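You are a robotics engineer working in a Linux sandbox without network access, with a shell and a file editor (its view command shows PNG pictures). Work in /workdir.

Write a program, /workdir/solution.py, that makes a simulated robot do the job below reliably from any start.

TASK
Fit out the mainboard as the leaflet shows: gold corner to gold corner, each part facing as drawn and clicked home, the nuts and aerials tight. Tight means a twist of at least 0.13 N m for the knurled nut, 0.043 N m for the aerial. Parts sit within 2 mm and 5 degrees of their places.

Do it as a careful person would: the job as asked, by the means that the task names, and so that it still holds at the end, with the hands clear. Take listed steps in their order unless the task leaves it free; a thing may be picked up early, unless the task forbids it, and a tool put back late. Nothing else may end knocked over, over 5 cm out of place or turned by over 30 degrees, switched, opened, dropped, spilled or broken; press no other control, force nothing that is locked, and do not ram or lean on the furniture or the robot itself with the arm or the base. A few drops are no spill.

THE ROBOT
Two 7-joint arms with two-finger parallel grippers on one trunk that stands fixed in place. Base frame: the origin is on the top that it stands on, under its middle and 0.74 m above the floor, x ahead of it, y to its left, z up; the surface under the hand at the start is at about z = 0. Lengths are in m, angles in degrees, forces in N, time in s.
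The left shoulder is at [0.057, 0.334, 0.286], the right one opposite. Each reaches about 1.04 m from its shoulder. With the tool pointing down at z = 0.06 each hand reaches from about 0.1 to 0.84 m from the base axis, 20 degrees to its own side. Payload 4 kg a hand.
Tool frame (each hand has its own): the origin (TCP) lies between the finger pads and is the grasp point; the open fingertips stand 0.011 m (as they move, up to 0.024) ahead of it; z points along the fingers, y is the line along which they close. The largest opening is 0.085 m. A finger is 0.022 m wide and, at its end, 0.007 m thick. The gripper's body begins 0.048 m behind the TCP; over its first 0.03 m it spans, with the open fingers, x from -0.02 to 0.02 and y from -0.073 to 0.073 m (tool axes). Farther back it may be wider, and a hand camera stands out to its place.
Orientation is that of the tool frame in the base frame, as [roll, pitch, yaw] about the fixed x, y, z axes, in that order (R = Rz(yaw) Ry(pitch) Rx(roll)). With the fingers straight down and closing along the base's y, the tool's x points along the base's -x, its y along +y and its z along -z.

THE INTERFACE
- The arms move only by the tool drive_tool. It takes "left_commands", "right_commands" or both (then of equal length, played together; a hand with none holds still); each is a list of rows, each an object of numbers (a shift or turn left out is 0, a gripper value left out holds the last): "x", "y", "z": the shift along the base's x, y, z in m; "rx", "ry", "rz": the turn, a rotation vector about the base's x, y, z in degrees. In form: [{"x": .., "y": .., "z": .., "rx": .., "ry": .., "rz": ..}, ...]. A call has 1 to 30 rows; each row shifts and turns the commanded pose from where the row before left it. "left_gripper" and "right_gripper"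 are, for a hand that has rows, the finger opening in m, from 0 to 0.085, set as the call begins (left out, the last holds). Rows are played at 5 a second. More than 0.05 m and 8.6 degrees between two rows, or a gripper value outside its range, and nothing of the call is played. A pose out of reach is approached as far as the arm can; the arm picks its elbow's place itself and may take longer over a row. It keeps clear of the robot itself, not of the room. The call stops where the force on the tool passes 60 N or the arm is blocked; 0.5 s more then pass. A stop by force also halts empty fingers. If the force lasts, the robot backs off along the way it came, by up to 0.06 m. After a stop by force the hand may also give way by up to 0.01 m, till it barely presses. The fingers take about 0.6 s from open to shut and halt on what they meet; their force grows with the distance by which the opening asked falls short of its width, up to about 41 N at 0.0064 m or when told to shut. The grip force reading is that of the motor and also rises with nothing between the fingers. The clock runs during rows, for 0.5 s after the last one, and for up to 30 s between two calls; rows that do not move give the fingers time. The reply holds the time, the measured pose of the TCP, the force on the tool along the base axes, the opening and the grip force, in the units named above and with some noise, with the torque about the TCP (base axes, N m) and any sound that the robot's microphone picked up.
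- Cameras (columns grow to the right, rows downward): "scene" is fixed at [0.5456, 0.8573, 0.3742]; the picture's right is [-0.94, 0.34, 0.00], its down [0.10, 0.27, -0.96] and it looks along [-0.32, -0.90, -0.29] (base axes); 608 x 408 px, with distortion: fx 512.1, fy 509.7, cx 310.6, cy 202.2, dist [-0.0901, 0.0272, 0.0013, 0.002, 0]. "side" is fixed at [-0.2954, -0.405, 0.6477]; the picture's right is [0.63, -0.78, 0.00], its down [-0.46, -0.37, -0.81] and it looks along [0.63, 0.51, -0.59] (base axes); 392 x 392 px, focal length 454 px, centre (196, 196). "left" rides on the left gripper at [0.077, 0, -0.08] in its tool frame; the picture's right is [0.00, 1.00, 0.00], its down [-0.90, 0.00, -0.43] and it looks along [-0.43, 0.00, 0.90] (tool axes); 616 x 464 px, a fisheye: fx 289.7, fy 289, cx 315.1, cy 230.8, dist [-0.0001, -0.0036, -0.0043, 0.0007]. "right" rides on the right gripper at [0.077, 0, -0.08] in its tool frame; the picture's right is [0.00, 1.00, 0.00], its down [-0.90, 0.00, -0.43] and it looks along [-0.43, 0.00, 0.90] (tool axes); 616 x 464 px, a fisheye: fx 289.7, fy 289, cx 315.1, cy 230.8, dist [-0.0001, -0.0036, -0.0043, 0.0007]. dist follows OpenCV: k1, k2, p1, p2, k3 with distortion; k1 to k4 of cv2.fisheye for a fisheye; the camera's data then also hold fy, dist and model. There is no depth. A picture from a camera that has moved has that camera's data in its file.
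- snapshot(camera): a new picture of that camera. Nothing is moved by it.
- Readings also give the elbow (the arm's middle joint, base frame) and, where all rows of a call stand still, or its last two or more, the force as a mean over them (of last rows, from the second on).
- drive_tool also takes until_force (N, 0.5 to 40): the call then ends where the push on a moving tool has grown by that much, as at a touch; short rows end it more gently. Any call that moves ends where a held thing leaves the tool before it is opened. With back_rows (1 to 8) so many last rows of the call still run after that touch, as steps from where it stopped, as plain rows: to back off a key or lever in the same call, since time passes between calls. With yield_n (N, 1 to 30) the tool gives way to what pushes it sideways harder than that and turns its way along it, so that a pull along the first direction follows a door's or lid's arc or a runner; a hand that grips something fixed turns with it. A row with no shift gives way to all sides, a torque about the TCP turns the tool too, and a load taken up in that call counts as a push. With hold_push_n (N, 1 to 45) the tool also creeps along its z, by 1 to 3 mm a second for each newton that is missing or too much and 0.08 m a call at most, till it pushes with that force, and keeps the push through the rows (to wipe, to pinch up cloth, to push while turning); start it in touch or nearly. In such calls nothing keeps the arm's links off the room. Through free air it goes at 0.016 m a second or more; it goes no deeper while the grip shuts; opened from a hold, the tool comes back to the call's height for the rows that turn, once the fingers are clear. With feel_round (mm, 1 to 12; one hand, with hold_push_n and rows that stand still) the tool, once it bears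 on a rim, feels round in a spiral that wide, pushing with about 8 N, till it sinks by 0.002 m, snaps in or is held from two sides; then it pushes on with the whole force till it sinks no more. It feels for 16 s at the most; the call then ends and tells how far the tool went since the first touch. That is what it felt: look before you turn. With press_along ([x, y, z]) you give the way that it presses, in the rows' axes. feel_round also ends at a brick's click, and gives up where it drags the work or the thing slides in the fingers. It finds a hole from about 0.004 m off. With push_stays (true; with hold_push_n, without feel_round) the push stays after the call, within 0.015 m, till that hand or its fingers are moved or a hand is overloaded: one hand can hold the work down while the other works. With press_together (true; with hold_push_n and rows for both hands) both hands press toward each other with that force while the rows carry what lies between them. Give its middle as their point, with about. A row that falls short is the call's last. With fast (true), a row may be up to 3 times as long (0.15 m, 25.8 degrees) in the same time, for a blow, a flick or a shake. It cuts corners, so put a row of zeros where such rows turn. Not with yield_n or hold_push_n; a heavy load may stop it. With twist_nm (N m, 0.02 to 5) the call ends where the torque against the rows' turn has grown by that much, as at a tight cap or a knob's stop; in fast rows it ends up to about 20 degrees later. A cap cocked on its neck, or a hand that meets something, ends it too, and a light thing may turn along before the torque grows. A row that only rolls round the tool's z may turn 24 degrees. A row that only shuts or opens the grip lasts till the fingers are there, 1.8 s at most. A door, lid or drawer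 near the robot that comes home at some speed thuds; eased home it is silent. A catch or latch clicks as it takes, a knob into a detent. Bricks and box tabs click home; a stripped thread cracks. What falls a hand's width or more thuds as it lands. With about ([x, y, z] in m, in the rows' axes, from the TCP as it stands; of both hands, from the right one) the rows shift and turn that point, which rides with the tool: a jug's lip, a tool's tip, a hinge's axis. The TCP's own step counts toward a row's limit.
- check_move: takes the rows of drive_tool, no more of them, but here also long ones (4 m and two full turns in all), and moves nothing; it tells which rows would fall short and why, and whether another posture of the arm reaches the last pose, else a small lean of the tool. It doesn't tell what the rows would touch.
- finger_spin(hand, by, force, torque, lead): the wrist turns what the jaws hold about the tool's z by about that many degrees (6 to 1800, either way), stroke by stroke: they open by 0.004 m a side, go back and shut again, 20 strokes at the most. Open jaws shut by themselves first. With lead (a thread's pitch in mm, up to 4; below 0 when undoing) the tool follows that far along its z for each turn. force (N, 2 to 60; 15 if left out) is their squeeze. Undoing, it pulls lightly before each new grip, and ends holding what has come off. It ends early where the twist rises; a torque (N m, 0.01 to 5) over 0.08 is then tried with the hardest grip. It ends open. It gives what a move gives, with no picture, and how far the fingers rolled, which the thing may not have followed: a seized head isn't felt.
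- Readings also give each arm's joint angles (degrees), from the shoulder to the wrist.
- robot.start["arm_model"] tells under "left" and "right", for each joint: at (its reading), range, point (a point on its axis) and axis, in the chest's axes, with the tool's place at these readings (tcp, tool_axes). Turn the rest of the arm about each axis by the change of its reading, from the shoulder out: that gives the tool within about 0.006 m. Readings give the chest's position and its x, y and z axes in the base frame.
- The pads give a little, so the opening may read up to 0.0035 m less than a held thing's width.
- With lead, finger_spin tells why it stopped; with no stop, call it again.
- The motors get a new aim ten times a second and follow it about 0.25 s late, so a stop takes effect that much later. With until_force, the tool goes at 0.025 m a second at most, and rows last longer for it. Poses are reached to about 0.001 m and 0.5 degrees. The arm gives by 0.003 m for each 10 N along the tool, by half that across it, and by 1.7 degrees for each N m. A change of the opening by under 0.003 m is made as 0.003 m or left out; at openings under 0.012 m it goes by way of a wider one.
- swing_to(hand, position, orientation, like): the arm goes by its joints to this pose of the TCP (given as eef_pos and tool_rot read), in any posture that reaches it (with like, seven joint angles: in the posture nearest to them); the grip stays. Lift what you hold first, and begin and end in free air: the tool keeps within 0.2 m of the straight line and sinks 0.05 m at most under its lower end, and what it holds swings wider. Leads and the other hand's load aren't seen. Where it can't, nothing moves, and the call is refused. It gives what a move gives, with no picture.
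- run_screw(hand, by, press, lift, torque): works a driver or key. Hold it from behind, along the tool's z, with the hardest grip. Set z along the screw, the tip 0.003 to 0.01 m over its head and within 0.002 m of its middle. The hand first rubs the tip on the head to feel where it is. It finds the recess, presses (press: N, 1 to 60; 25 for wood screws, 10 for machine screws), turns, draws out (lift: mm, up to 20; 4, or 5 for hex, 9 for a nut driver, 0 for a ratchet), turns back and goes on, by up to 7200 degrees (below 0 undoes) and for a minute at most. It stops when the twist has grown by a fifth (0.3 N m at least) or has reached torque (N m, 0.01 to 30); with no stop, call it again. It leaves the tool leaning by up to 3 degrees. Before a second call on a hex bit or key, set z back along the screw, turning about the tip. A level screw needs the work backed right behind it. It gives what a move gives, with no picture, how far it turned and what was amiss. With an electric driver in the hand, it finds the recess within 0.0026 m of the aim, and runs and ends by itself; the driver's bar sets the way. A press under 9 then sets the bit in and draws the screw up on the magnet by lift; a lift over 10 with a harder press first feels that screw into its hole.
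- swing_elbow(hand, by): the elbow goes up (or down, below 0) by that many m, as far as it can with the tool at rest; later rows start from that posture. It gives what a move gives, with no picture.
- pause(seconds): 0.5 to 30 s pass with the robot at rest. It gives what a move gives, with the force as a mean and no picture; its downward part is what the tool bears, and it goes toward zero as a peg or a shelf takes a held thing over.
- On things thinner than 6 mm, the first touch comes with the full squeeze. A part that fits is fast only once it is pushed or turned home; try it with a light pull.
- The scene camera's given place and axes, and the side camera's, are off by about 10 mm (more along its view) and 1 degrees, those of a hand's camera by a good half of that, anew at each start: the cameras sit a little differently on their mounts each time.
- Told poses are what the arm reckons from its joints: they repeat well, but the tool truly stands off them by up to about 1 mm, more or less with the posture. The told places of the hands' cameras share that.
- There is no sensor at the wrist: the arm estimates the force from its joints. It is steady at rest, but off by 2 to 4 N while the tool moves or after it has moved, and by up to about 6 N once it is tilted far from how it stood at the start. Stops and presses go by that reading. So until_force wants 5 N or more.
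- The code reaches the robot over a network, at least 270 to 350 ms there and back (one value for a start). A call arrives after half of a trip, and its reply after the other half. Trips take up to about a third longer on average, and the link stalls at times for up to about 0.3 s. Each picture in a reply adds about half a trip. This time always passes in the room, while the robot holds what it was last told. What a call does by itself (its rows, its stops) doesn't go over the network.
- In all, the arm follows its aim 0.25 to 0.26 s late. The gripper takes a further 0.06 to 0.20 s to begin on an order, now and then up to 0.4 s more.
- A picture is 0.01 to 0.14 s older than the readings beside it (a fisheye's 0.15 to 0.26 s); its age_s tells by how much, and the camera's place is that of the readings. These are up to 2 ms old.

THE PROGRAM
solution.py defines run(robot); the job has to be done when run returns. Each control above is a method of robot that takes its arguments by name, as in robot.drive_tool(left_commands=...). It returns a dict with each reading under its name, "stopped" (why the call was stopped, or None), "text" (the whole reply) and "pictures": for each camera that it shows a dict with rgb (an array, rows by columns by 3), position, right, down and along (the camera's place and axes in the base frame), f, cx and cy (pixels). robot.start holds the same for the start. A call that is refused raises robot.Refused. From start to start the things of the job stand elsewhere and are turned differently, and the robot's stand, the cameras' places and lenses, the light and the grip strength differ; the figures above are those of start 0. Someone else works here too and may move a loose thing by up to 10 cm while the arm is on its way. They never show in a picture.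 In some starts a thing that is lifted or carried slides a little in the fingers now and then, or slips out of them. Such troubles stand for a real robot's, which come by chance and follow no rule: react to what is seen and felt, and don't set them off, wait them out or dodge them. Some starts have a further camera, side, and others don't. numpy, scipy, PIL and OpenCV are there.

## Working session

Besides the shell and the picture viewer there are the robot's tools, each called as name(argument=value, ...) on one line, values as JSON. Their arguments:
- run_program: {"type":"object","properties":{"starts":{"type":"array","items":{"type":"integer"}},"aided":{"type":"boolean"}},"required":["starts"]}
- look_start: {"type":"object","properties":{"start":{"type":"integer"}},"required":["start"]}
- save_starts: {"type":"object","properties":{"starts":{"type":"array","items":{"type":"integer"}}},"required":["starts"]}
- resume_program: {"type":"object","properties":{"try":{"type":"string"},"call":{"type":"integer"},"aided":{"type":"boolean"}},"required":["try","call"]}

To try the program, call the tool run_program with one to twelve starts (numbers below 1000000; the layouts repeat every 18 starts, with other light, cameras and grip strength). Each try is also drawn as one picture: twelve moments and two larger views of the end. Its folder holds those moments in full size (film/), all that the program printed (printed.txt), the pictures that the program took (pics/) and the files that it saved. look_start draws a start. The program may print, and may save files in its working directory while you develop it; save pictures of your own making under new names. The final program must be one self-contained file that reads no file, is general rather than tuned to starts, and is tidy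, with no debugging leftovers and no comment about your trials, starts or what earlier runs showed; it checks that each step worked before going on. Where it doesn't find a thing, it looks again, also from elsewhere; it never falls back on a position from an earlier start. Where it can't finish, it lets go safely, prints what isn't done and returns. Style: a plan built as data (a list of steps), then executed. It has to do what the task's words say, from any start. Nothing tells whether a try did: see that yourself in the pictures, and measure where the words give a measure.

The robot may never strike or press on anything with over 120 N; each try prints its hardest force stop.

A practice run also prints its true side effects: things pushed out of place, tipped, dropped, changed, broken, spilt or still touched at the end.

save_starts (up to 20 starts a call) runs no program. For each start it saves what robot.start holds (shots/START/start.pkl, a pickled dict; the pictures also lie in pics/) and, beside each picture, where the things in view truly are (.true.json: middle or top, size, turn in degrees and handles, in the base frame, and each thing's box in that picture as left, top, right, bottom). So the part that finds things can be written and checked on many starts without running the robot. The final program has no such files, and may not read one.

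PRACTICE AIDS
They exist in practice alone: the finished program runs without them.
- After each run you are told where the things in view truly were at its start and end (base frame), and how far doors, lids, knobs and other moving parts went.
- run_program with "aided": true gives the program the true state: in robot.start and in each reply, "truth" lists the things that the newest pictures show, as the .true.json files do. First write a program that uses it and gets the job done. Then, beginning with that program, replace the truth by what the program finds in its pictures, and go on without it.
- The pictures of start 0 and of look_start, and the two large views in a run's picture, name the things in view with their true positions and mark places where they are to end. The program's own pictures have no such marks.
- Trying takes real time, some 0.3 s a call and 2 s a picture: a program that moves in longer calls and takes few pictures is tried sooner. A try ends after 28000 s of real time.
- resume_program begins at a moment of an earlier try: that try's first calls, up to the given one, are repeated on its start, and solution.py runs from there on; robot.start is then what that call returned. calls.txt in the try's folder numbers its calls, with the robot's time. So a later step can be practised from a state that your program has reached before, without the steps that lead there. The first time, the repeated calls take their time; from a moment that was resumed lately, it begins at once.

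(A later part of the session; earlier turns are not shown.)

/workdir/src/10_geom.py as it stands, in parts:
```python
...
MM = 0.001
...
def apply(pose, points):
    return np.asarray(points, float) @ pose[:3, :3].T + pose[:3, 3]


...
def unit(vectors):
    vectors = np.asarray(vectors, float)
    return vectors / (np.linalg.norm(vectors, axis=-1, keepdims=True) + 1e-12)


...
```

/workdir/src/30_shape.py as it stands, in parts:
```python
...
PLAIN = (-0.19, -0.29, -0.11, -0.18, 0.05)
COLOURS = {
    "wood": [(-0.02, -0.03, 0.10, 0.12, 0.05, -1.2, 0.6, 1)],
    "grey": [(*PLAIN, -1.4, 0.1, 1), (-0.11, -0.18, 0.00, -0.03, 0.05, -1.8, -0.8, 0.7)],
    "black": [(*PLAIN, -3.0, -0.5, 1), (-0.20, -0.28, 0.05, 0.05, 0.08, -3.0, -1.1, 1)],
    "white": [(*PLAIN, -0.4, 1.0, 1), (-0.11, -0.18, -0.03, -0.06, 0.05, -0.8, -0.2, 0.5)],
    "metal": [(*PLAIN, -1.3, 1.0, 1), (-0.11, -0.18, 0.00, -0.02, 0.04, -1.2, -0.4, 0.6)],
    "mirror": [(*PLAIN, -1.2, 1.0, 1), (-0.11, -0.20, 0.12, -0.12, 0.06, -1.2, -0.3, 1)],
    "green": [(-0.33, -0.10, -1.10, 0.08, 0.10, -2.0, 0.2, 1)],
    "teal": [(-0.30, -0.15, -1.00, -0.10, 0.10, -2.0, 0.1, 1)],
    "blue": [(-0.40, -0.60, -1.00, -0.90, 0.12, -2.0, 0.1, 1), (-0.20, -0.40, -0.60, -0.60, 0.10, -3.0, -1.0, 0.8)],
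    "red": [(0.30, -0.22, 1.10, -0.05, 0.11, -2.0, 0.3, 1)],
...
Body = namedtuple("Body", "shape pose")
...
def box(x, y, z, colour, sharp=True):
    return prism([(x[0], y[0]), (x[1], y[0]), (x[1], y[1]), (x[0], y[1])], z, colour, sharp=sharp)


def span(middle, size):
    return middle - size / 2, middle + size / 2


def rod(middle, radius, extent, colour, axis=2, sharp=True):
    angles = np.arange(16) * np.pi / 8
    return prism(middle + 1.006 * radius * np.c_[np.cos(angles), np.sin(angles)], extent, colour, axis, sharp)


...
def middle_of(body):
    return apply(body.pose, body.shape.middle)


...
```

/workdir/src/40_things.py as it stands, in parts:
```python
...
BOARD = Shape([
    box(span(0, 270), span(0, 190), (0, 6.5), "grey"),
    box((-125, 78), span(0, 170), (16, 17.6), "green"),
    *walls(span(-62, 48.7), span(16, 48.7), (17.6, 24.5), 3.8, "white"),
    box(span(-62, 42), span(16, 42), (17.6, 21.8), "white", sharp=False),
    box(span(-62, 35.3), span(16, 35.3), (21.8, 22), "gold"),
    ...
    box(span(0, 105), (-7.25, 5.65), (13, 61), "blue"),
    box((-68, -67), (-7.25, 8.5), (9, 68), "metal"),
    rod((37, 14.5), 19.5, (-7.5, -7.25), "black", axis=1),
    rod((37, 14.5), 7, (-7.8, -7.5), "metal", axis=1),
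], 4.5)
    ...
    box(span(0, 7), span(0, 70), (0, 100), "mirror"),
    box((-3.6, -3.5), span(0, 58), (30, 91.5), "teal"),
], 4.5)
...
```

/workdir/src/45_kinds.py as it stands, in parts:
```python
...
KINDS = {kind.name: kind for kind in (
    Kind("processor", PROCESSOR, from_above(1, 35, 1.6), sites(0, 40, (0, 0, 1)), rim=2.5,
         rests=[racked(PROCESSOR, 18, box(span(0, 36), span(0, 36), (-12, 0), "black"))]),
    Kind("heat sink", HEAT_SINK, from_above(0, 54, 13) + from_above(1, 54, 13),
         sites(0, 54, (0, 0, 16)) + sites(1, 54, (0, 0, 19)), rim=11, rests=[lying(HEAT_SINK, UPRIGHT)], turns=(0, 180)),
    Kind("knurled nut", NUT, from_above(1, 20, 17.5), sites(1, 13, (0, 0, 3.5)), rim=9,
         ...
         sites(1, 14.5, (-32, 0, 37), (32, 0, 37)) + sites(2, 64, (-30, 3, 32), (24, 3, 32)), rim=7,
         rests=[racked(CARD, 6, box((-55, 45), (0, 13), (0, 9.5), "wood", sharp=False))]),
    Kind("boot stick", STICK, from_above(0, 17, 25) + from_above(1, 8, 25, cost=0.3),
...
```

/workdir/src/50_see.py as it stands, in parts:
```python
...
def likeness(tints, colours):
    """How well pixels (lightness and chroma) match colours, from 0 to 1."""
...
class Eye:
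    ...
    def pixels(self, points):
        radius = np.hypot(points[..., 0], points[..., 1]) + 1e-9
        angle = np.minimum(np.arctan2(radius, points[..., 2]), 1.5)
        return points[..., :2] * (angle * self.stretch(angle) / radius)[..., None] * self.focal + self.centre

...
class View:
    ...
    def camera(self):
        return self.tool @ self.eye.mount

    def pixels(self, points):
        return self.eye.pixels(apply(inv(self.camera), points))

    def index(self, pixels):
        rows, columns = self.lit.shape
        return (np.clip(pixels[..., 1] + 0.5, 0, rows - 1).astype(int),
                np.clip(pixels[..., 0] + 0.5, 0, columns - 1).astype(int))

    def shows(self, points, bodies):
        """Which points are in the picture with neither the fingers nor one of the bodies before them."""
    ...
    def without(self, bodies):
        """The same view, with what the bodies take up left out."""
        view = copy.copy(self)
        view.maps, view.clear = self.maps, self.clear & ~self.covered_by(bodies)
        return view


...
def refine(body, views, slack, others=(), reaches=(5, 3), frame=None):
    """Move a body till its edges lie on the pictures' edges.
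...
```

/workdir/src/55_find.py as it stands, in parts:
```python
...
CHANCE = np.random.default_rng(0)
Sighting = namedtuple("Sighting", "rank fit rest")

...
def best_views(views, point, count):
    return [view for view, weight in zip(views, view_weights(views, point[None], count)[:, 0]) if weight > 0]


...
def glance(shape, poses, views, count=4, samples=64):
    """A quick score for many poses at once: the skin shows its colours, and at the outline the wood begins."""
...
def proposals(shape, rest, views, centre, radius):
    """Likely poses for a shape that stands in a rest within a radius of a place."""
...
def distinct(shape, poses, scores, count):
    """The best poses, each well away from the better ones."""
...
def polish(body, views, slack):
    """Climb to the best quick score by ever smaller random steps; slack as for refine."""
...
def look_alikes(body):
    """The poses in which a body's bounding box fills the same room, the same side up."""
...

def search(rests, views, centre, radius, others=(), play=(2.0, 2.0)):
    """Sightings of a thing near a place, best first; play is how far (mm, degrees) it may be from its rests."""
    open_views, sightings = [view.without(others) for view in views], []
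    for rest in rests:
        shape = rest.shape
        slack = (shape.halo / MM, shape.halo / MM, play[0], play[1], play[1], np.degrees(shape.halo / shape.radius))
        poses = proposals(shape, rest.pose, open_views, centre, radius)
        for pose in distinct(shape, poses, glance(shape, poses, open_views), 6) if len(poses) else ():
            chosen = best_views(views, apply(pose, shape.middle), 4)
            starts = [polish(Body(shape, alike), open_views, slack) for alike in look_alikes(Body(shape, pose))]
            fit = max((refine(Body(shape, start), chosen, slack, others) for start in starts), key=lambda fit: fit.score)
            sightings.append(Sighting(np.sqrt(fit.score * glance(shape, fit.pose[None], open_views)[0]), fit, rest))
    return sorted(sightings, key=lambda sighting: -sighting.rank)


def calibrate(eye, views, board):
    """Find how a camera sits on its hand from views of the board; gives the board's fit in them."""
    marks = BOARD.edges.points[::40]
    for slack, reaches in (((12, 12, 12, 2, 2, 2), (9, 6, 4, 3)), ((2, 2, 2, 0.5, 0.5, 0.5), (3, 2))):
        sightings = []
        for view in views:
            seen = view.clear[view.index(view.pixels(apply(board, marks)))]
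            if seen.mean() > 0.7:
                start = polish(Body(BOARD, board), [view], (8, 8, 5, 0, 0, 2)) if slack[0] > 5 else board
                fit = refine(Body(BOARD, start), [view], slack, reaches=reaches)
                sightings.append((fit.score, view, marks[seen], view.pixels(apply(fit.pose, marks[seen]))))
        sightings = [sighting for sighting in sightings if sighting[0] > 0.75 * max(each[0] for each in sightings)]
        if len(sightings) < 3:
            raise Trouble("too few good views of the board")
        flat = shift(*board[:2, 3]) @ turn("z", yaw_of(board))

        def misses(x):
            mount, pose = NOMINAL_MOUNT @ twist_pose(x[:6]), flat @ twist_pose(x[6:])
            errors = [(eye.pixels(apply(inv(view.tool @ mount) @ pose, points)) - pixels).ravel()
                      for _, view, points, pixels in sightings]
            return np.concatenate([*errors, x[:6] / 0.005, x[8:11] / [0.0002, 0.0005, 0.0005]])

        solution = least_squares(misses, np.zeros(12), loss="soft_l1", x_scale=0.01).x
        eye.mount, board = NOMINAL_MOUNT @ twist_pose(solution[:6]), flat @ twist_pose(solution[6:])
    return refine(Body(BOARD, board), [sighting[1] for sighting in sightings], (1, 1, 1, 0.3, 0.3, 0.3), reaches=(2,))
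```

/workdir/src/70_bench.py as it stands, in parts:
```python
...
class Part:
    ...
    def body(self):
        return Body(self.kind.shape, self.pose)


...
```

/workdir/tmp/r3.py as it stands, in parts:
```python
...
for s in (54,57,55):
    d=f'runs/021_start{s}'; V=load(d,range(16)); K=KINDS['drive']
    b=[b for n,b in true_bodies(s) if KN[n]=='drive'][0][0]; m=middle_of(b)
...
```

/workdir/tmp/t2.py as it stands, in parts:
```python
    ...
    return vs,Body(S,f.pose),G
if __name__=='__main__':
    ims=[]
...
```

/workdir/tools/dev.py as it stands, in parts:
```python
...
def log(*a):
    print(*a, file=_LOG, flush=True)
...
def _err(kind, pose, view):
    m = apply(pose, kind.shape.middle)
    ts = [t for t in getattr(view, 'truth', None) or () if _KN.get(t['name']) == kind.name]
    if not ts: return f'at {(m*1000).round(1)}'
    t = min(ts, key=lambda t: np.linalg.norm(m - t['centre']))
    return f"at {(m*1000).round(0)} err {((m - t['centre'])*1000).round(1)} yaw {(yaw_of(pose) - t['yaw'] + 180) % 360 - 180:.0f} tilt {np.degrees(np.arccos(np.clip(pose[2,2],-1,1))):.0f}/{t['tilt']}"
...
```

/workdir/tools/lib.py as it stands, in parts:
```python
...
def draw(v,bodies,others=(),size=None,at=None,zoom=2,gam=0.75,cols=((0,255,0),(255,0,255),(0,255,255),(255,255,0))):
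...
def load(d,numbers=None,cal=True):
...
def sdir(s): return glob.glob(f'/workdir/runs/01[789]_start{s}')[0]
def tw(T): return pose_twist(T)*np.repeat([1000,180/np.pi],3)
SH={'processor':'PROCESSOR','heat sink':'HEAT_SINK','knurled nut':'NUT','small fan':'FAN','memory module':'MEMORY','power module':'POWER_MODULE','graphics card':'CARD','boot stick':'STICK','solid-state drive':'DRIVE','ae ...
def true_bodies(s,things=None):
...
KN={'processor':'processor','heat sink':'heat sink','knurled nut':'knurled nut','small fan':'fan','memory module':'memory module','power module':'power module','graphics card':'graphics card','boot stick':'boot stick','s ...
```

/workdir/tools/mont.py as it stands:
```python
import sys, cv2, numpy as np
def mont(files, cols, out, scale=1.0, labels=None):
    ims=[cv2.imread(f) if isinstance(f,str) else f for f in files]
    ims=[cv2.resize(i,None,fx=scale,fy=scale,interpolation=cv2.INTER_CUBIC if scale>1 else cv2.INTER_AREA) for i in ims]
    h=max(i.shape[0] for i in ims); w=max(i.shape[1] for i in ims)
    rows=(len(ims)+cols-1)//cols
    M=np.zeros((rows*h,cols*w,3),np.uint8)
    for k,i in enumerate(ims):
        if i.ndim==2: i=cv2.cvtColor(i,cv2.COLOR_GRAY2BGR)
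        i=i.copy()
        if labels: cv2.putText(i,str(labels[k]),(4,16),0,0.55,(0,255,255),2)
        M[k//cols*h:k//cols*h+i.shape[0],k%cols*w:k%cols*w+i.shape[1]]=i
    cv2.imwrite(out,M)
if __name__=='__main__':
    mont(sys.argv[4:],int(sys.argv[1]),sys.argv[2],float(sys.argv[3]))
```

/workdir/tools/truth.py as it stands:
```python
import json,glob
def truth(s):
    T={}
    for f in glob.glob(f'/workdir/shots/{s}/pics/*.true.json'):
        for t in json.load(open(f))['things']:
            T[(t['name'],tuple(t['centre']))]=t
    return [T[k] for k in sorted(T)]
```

View /workdir/tmp/m.png

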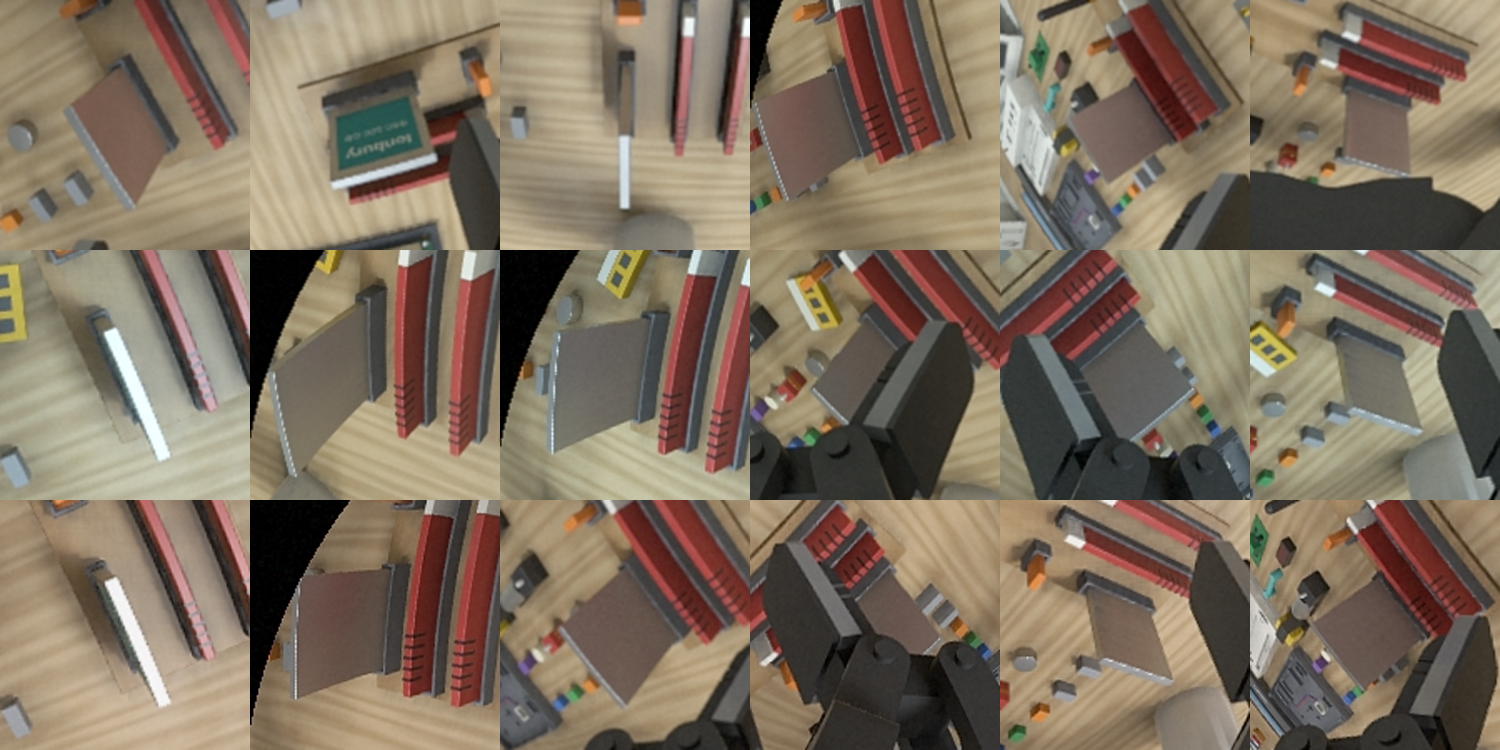

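```bash
cd /workdir; python3 - <<'E'
def sub(f,a,b,n=1):
    s=open(f).read(); assert s.count(a)>=1,(f,a); open(f,'w').write(s.replace(a,b))
sub('src/30_shape.py','''    "green":''','''    "dull": [(-0.17, -0.26, 0.04, 0.06, 0.07, -3.0, -0.25, 1)],
    "any": [(-0.30, -0.45, 0.05, 0.05, 0.30, -3.0, 1.0, 0.8)],
    "green":''')
sub('src/40_things.py','''(9, 68), "metal"),
    rod((37, 14.5), 19.5, (-7.5, -7.25), "black", axis=1),
    rod((37, 14.5), 7, (-7.8, -7.5), "metal", axis=1),''','''(9, 68), "any"),
    rod((37, 14.5), 19.5, (-7.5, -7.25), "dull", axis=1),''')
sub('src/40_things.py','''    box((-3.6, -3.5)''','''    box(span(0, 7), span(0, 70), (100, 100.1), "metal", sharp=False),
    box((-3.6, -3.5)''')
s=open('src/55_find.py').read()
a=s.index('def search('); b=s.index('def calibrate(')
s=s[:a]+'''def search(rests, views, centre, radius, others=(), play=(0.0, 0.0)):
    """Sightings of a thing near a place, best first; play is how far (mm, degrees) it may be from its rests."""
    open_views, sightings = [view.without(others) for view in views], []
    for rest in rests:
        shape = rest.shape
        slack = np.array([shape.halo / MM, shape.halo / MM, play[0], play[1], play[1], np.degrees(shape.halo / shape.radius)])
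        poses = proposals(shape, rest.pose, open_views, centre, radius)
        for pose in distinct(shape, poses, glance(shape, poses, open_views), 6) if len(poses) else ():
            chosen = best_views(views, apply(pose, shape.middle), 4)
            starts = [polish(Body(shape, alike), open_views, slack) for alike in look_alikes(Body(shape, pose))]
            fit = max((refine(Body(shape, start), chosen, slack + SETTLED, others) for start in starts),
                      key=lambda fit: fit.score)
            sightings.append(Sighting(np.sqrt(fit.score * glance(shape, fit.pose[None], open_views)[0]), fit, rest))
    return sorted(sightings, key=lambda sighting: -sighting.rank)


'''+s[b:]
s=s.replace('''Sighting = namedtuple(''','''SETTLED = (0, 0, 0.6, 1, 1, 0)
Sighting = namedtuple(''')
open('src/55_find.py','w').write(s)
E
cat > tmp/r4.py <<'E'
exec(open('/workdir/tools/lib.py').read())
import re
exec(open('/workdir/tools/dev.py').read().split('_KN=')[1].split('def trace')[0].join(['_KN=','']))
for d in sys.argv[2:]:
    B=pickle.load(open(d+'/cal.pkl','rb'))['left'][1]; known=[Body(BOARD,B)]; print(d)
    for l in open(d+'/log.txt'):
        m=re.match(r'FIND (.*) v\[(.*)\] guess (\S+) close .* at \[(.*?)\]',l)
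        if not m or not re.search(sys.argv[1],m[1]): continue
        K=KINDS[m[1]]; V=load(d,eval('['+m[2]+']')); p=np.array(m[4].split(),float)/1000
        S=search(K.rests,V,p,0.03,known)
        if S:
            s=S[0]; f2=refine(Body(K.shape,s.fit.pose),V,(2,2,3,6,6,3),known+([Body(s.rest.holder,s.fit.pose)] if s.rest.holder else []),reaches=(4,3,2)); f1=refine(Body(K.shape,s.fit.pose),V,(1,1,.5,.5,.5,1),known+([Body(s.rest.holder,s.fit.pose)] if s.rest.holder else []),reaches=(2,))
            print(f" {K.name[:8]:8s} {s.rank:.2f} o{s.fit.outline:.2f} c{s.fit.colour:.2f} {_err(K,s.fit.pose,V[-1]).split('err')[-1]} | {f1.score:.2f} {f2.score:.2f} {_err(K,f2.pose,V[-1]).split('err')[-1]}")
E
python3 tmp/r4.py . runs/021_start5[457]
```

```text
runs/021_start54
 graphics 0.43 o0.49 c0.54  [ 0.   0.2 -0.1] yaw -0 tilt 1/0 | 0.59 0.59  [ 0.1  0.1 -0.2] yaw 0 tilt 1/0
 graphics 0.40 o0.43 c0.47  [-0.5 -0.2 -0.4] yaw -0 tilt 0/0 | 0.51 0.51  [-0.5 -0.2 -0.7] yaw -0 tilt 0/0
 graphics 0.18 o0.04 c0.36  [-366.  -211.4   -0. ] yaw -167 tilt 0/0 | 0.11 0.11  [-366.2 -209.9   -0.5] yaw -167 tilt 2/0
 graphics 0.19 o0.05 c0.28  [-145.6  -40.8    0. ] yaw 165 tilt 0/0 | 0.11 0.11  [-145.5  -41.5   -0.2] yaw 164 tilt 1/0
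 graphics 0.17 o0.03 c0.25  [-404.5   -2.5    0. ] yaw -30 tilt 0/0 | 0.07 0.07  [-404.4   -2.6   -0.2] yaw -30 tilt 1/0
 memory m 0.51 o0.47 c0.61  [-0.4 -0.6  0.4] yaw 0 tilt 1/2 | 0.65 0.66  [-0.4 -0.2  0.8] yaw -0 tilt 1/2
 memory m 0.51 o0.46 c0.61  [-0.3 -0.5 -0.3] yaw 0 tilt 1/2 | 0.67 0.67  [-0.3 -0.2 -0.5] yaw -0 tilt 1/2
 drive    0.27 o0.08 c0.47  [ -32.7 -732.3    0.5] yaw -1 tilt 0/0 | 0.11 0.11  [ -32.6 -732.5    1.5] yaw -2 tilt 1/0
 drive    0.33 o0.10 c0.66  [  96.9 -362.1   -0.1] yaw -145 tilt 0/0 | 0.24 0.23  [  96.4 -362.5   -0.6] yaw -146 tilt 1/0
 drive    0.31 o0.17 c0.58  [  93.  -344.6   -0.1] yaw 159 tilt 0/0 | 0.25 0.25  [  92.7 -344.6   -0.5] yaw 159 tilt 1/0
 drive    0.36 o0.16 c0.77  [ 213.6 -670.4   -0.1] yaw -92 tilt 0/0 | 0.24 0.28  [ 213.5 -668.8   -1.1] yaw -93 tilt 0/0
 drive    0.26 o0.13 c0.33  [ 82. 175.  -0.] yaw -91 tilt 1/0 | 0.13 0.14  [ 83.1 175.2   0.1] yaw -91 tilt 1/0
 aerial   0.51 o0.47 c0.60  [-0.5 -0.3  0.2] yaw 117 tilt 1/0 | 0.53 0.53  [-0.5 -0.4  0.5] yaw 117 tilt 1/0
 aerial   0.51 o0.47 c0.61  [-0.4 -0.1  0. ] yaw -145 tilt 0/0 | 0.53 0.53  [-0.5 -0.1  0. ] yaw -144 tilt 0/0
 boot sti 0.56 o0.43 c0.76  [-0.8  0.  -0.1] yaw 178 tilt 1/2 | 0.58 0.58  [-0.5 -0.1 -0.9] yaw 177 tilt 1/2
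 processo 0.52 o0.49 c0.59  [-0.4  0.1 -0.3] yaw 0 tilt 1/0 | 0.64 0.66  [-0.4  0.  -0.2] yaw 0 tilt 4/0
 fan      0.76 o0.73 c0.82  [-0.2 -0.5 -0.9] yaw 180 tilt 0/0 | 0.77 0.77  [-0.2 -0.4 -1. ] yaw 180 tilt 0/0
 heat sin 0.62 o0.53 c0.87  [-1.   0.3  0.2] yaw 0 tilt 0/0 | 0.68 0.68  [-1.   0.3  0.2] yaw 0 tilt 0/0
 power mo 0.66 o0.55 c0.81  [-0.2  0.2  0. ] yaw -5 tilt 89/90 | 0.67 0.67  [-0.2  0.2 -0.2] yaw -2 tilt 87/90
 knurled  0.51 o0.36 c0.78  [-0.4  0.5  0.3] yaw -180 tilt 90/90 | 0.54 0.54  [-0.5  0.4  0.5] yaw 177 tilt 89/90
 knurled  0.48 o0.31 c0.78  [-0.5  0.8 -0. ] yaw 4 tilt 90/90 | 0.49 0.49  [-0.5  0.8 -0.1] yaw 13 tilt 91/90
runs/021_start55
 graphics 0.42 o0.37 c0.60  [-0.3  0.4 -0.2] yaw 0 tilt 0/0 | 0.47 0.48  [-0.2  0.4 -0.4] yaw 0 tilt 0/0
 graphics 0.16 o0.02 c0.25  [-106.  -260.5    0. ] yaw 2 tilt 0/0 | 0.06 0.07  [-106.8 -260.4    0.7] yaw 2 tilt 3/0
 graphics 0.18 o0.05 c0.24  [-156.2 -257.6   -0. ] yaw 60 tilt 0/0 | 0.08 0.09  [-156.9 -257.1    0. ] yaw 61 tilt 0/0
 graphics 0.17 o0.03 c0.28  [-114.4 -172.    -0. ] yaw -21 tilt 0/0 | 0.07 0.08  [-114.3 -171.9   -0.2] yaw -21 tilt 1/0
 graphics 0.17 o0.03 c0.29  [-242.2  121.9   -0. ] yaw 50 tilt 0/0 | 0.08 0.08  [-242.2  121.8   -0.1] yaw 50 tilt 1/0
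 memory m 0.47 o0.46 c0.52  [-0.5 -0.4 -0.2] yaw 0 tilt 2/2 | 0.69 0.70  [-0.5 -0.3 -0.8] yaw 0 tilt 2/2
 memory m 0.48 o0.46 c0.52  [-0.5 -0.4 -0. ] yaw 0 tilt 2/2 | 0.67 0.67  [-0.6  0.1 -0.3] yaw 0 tilt 0/2
 drive    0.57 o0.50 c0.63  [-0.5  0.6 -0.2] yaw -0 tilt 0/0 | 0.52 0.52  [-0.7  0.8 -0.5] yaw -0 tilt 0/0
 aerial   0.48 o0.45 c0.59  [-0.5  0.9 -0.2] yaw -83 tilt 0/0 | 0.52 0.52  [-0.6  1.  -0.6] yaw -82 tilt 1/0
 aerial   0.49 o0.46 c0.58  [-0.5  0.5 -0. ] yaw 80 tilt 1/0 | 0.52 0.52  [-0.5  0.5  0.1] yaw 80 tilt 1/0
 boot sti 0.53 o0.44 c0.72  [-1.   0.6 -0.2] yaw -2 tilt 1/2 | 0.58 0.62  [-1.1  0.7 -1.5] yaw -4 tilt 2/2
 processo 0.54 o0.46 c0.66  [ 0.3  1.  -0.6] yaw -0 tilt 1/0 | 0.63 0.64  [ 0.3  1.1 -0.6] yaw 0 tilt 2/0
 fan      0.73 o0.69 c0.81  [ 0.4  0.6 -1.2] yaw -179 tilt 0/0 | 0.74 0.74  [ 0.4  0.7 -1.4] yaw -179 tilt 1/0
 heat sin 0.64 o0.47 c0.88  [0.5 0.3 0.5] yaw -180 tilt 0/0 | 0.65 0.67  [0.5 0.7 1.9] yaw -180 tilt 1/0
 power mo 0.58 o0.43 c0.73  [-0.7  0.5 -2.4] yaw -174 tilt 91/101 | 0.58 0.62  [-0.4  0.4 -0.4] yaw -177 tilt 101/101
 knurled  0.52 o0.33 c0.78  [-0.2  0.3 -0.4] yaw 148 tilt 90/90 | 0.51 0.52  [-0.3  0.2 -1.1] yaw -97 tilt 90/90
 knurled  0.51 o0.36 c0.78  [-0.5  0.1 -0.4] yaw -171 tilt 90/90 | 0.54 0.54  [-0.5  0.1 -0.9] yaw -159 tilt 90/90
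runs/021_start57
 graphics 0.45 o0.35 c0.72  [-1.1  0.7  0. ] yaw -179 tilt 0/0 | 0.46 0.47  [ 0.1  0.8 -0.1] yaw -180 tilt 3/0
 memory m 0.49 o0.47 c0.57  [-0.7  0.8 -1.3] yaw 0 tilt 2/2 | 0.69 0.69  [-0.9  0.9 -3. ] yaw 0 tilt 3/2
 memory m 0.50 o0.49 c0.58  [-0.9  0.6 -1.1] yaw 0 tilt 2/2 | 0.68 0.67  [-1.1  0.8 -2.7] yaw 0 tilt 3/2
 drive    0.35 o0.20 c0.74  [269.2 300.6  -0. ] yaw -90 tilt 1/0 | 0.30 0.32  [270.  301.3   3.7] yaw -90 tilt 3/0
 drive    0.38 o0.16 c0.79  [292.3 270.6   0.1] yaw -0 tilt 0/0 | 0.23 0.40  [293.  270.3   0.3] yaw -1 tilt 4/0
 drive    0.24 o0.06 c0.54  [  4.6 347.5   0.1] yaw 167 tilt 0/0 | 0.17 0.19  [  3.9 347.6  -0.5] yaw 168 tilt 0/0
 drive    0.41 o0.22 c0.70  [ 242.1 -635.5    0.1] yaw -180 tilt 1/0 | 0.31 0.29  [ 242.1 -635.4    1.8] yaw -180 tilt 1/0
```

```bash
cd /workdir; cat > tmp/r5.py <<'E'
exec(open('/workdir/tools/lib.py').read())
def per(views,body,others=()):
    skin=body.shape.skin; pts,nr=apply(body.pose,skin.points),skin.normals@body.pose[:3,:3].T; out={}
    for v in views:
        f=(nr*unit(v.camera[:3,3]-pts)).sum(1); r=np.flatnonzero(f>.15); r=r[v.shows(pts[r],[body,*others])]
        t=v.tints[v.index(v.pixels(pts[r]))]; m=likeness(t,skin.colours[r])
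        for c in np.unique(skin.colours[r]):
            k=skin.colours[r]==c; print('   ',v.number,list(COLOURS)[c],k.sum(),round(float(m[k].mean()),2),np.median(t[k],0))
if __name__=='__main__':
  ims=[]
  for s in (54,55,57):
    V=load(f'runs/021_start{s}',(16,17)); K=KINDS['graphics card']
    b=[b for n,b in true_bodies(s) if KN[n]==K.name][0][0]; b=Body(K.rests[0].shape,b.pose); f=refine(b,V,(1,1,1,1,1,1)); b=Body(b.shape,f.pose); print(s); per(V,b)
    for v in V: ims.append(draw(v,[b],size=230,zoom=2.2))
  mont(ims,3,'tmp/m.png')
E
python3 tmp/r5.py
```

```text
54
    16 dull 73 0.66 [-0.8  -0.07 -0.2 ]
    16 any 43 0.65 [-0.68 -0.09 -0.26]
    16 blue 373 0.7 [-0.66 -0.45 -0.72]
    17 wood 23 0.0 [-1.07 -0.16 -0.37]
    17 dull 6 0.0 [-0.53 -0.29 -0.54]
    17 any 14 0.76 [-1.02 -0.11 -0.36]
    17 blue 144 0.64 [-0.58 -0.47 -0.7 ]
55
    16 wood 6 0.45 [-0.64  0.02 -0.07]
    16 dull 75 0.55 [-0.48 -0.05 -0.18]
    16 any 16 0.8 [-0.21  0.03  0.04]
    16 blue 380 0.49 [-0.42 -0.27 -0.62]
    17 dull 73 0.6 [-0.45 -0.04 -0.18]
    17 any 28 0.68 [-0.89 -0.17 -0.43]
    17 blue 378 0.43 [-0.39 -0.24 -0.58]
57
    16 wood 3 0.0 [-0.7  -0.1  -0.32]
    16 dull 73 0.73 [-0.72 -0.07 -0.17]
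    16 any 16 0.79 [-0.3  -0.01 -0.13]
    16 blue 362 0.65 [-0.43 -0.46 -0.75]
    17 wood 24 0.08 [-1.03 -0.17 -0.35]
    17 dull 2 0.0 [-0.25 -0.37 -0.63]
    17 any 12 0.73 [-0.98 -0.15 -0.43]
    17 blue 144 0.69 [-0.44 -0.52 -0.74]
```

View /workdir/tmp/m.png

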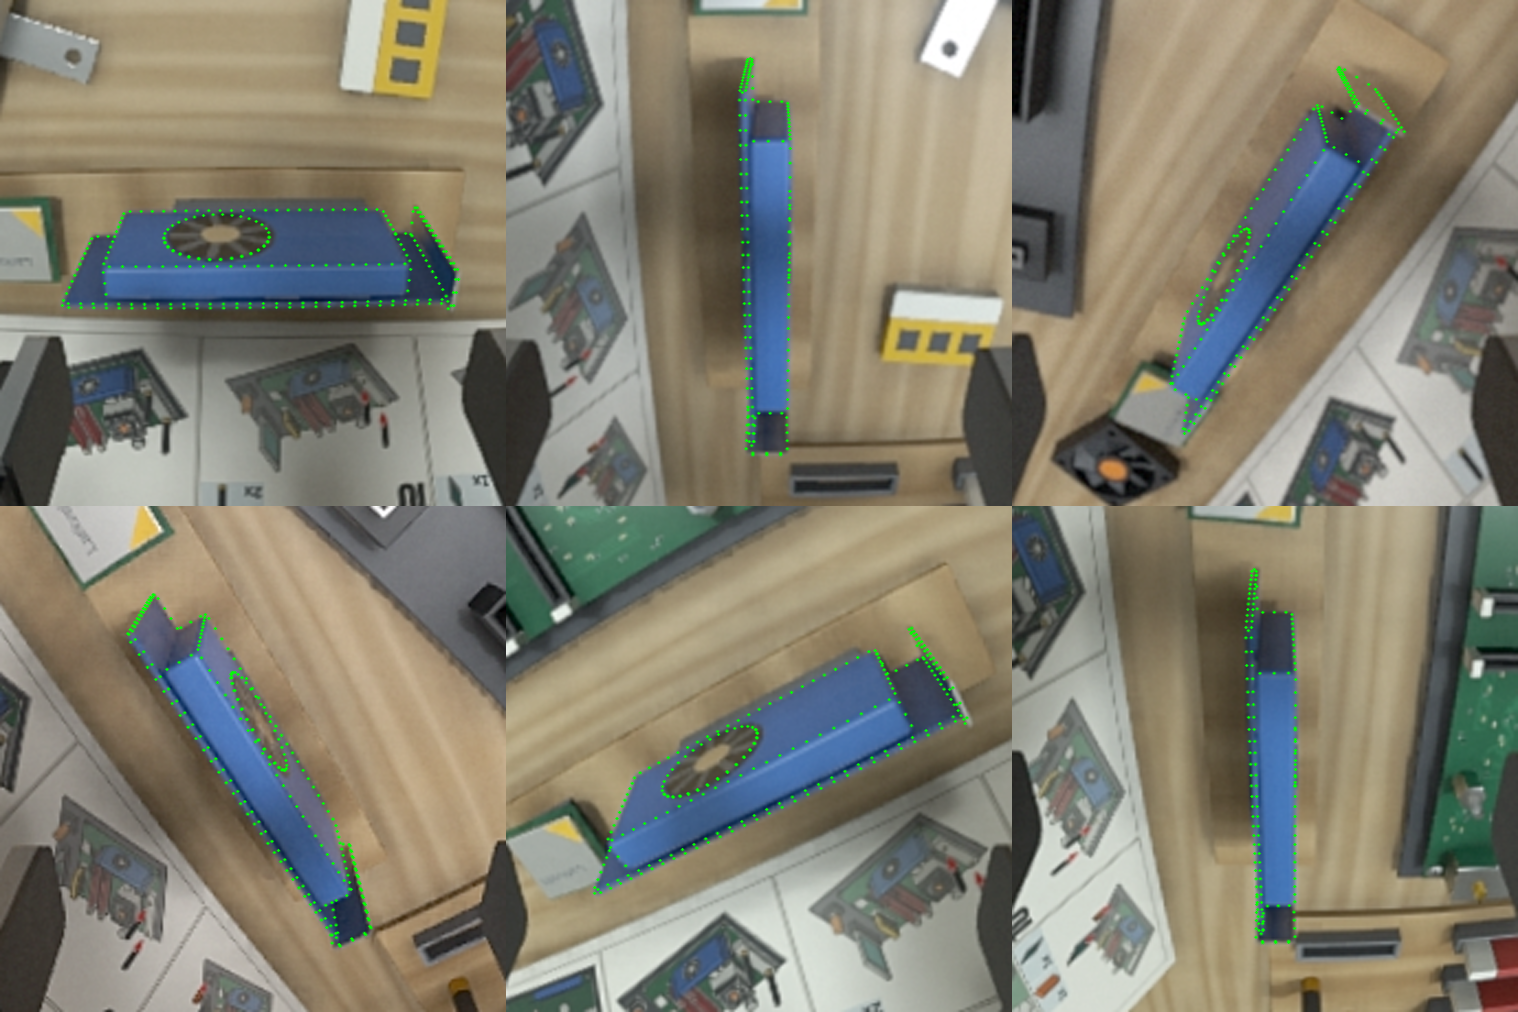

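```bash
cd /workdir; cat > tools/sub.py <<'E'
def sub(f,a,b):
    f='/workdir/src/'+f if '/' not in f else f
    s=open(f).read(); assert s.count(a)==1,(f,s.count(a),a); open(f,'w').write(s.replace(a,b))
E
python3 - <<'E'
exec(open('tools/sub.py').read())
sub('30_shape.py','''    "dull": [(-0.17, -0.26, 0.04, 0.06, 0.07, -3.0, -0.25, 1)],
    "any": [(-0.30, -0.45, 0.05, 0.05, 0.30, -3.0, 1.0, 0.8)],''','''    "dull": [(-0.12, -0.28, 0.04, 0.04, 0.08, -3.0, -0.2, 1)],
    "any": [(-0.30, -0.45, 0.05, 0.05, 0.40, -3.0, 1.0, 0.75)],''')
sub('30_shape.py','''    "blue": [(-0.40, -0.60, -1.00, -0.90, 0.12, -2.0, 0.1, 1), (-0.20, -0.40, -0.60, -0.60, 0.10, -3.0, -1.0, 0.8)],''','''    "blue": BLUES,
    "navy": BLUES,''')
sub('30_shape.py','''COLOURS = {''','''BLUES = [(-0.32, -0.62, -1.00, -0.95, 0.13, -2.0, 0.2, 1), (-0.18, -0.48, -0.50, -0.65, 0.09, -3.0, -0.3, 0.9)]
COLOURS = {''')
sub('40_things.py','''"dull", axis=1),''','''"dull", axis=1),
    rod((37, -14.5), 19.5, (7.25, 7.4), "navy", axis=1, sharp=False),''')
sub('45_kinds.py','''(0, 9.5), "wood", sharp=False)''','''(0, 9.5), "any", sharp=False)''')
E
cat > tmp/r6.py <<'E'
exec(open('/workdir/tools/lib.py').read())
K=KINDS['graphics card']; S=K.rests[0].shape
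for d,ns in [(f'runs/021_start{s}',(16,17)) for s in (54,55,57,64)]+[(sdir(s),None) for s in range(18,36,2)]:
    s=int(d.split('start')[1]); V=load(d,ns); b=[b for n,b in true_bodies(s) if KN[n]==K.name][0][0]; V=best_views(V,middle_of(b),4)
    fs=[refine(Body(S,polish(Body(S,p),V,(4,4,0,0,0,2))),V,(4,4,.6,1,1,3)) for p in look_alikes(Body(S,b.pose))]
    print(s,[np.array(f[1:4]) for f in fs],glance(S,fs[0].pose[None],V))
E
python3 tmp/r6.py
```

```text
54 [array([0.67, 0.55, 0.83]), array([0.51, 0.36, 0.72])] [0.44]
55 [array([0.6 , 0.46, 0.8 ]), array([0.34, 0.15, 0.75])] [0.5]
57 [array([0.66, 0.5 , 0.86]), array([0.51, 0.37, 0.7 ])] [0.52]
64 [array([0.61, 0.45, 0.84]), array([0.46, 0.34, 0.61])] [0.44]
18 [array([0.65, 0.5 , 0.84]), array([0.45, 0.35, 0.58])] [0.5]
20 [array([0.62, 0.47, 0.83]), array([0.35, 0.17, 0.73])] [0.45]
22 [array([0.63, 0.47, 0.84]), array([0.42, 0.29, 0.63])] [0.45]
24 [array([0.6 , 0.44, 0.82]), array([0.45, 0.27, 0.75])] [0.46]
26 [array([0.66, 0.51, 0.85]), array([0.38, 0.21, 0.69])] [0.53]
28 [array([0.65, 0.5 , 0.84]), array([0.43, 0.26, 0.69])] [0.42]
30 [array([0.64, 0.49, 0.83]), array([0.44, 0.32, 0.61])] [0.38]
32 [array([0.61, 0.44, 0.86]), array([0.33, 0.15, 0.73])] [0.49]
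34 [array([0.64, 0.51, 0.81]), array([0.48, 0.32, 0.72])] [0.43]
```

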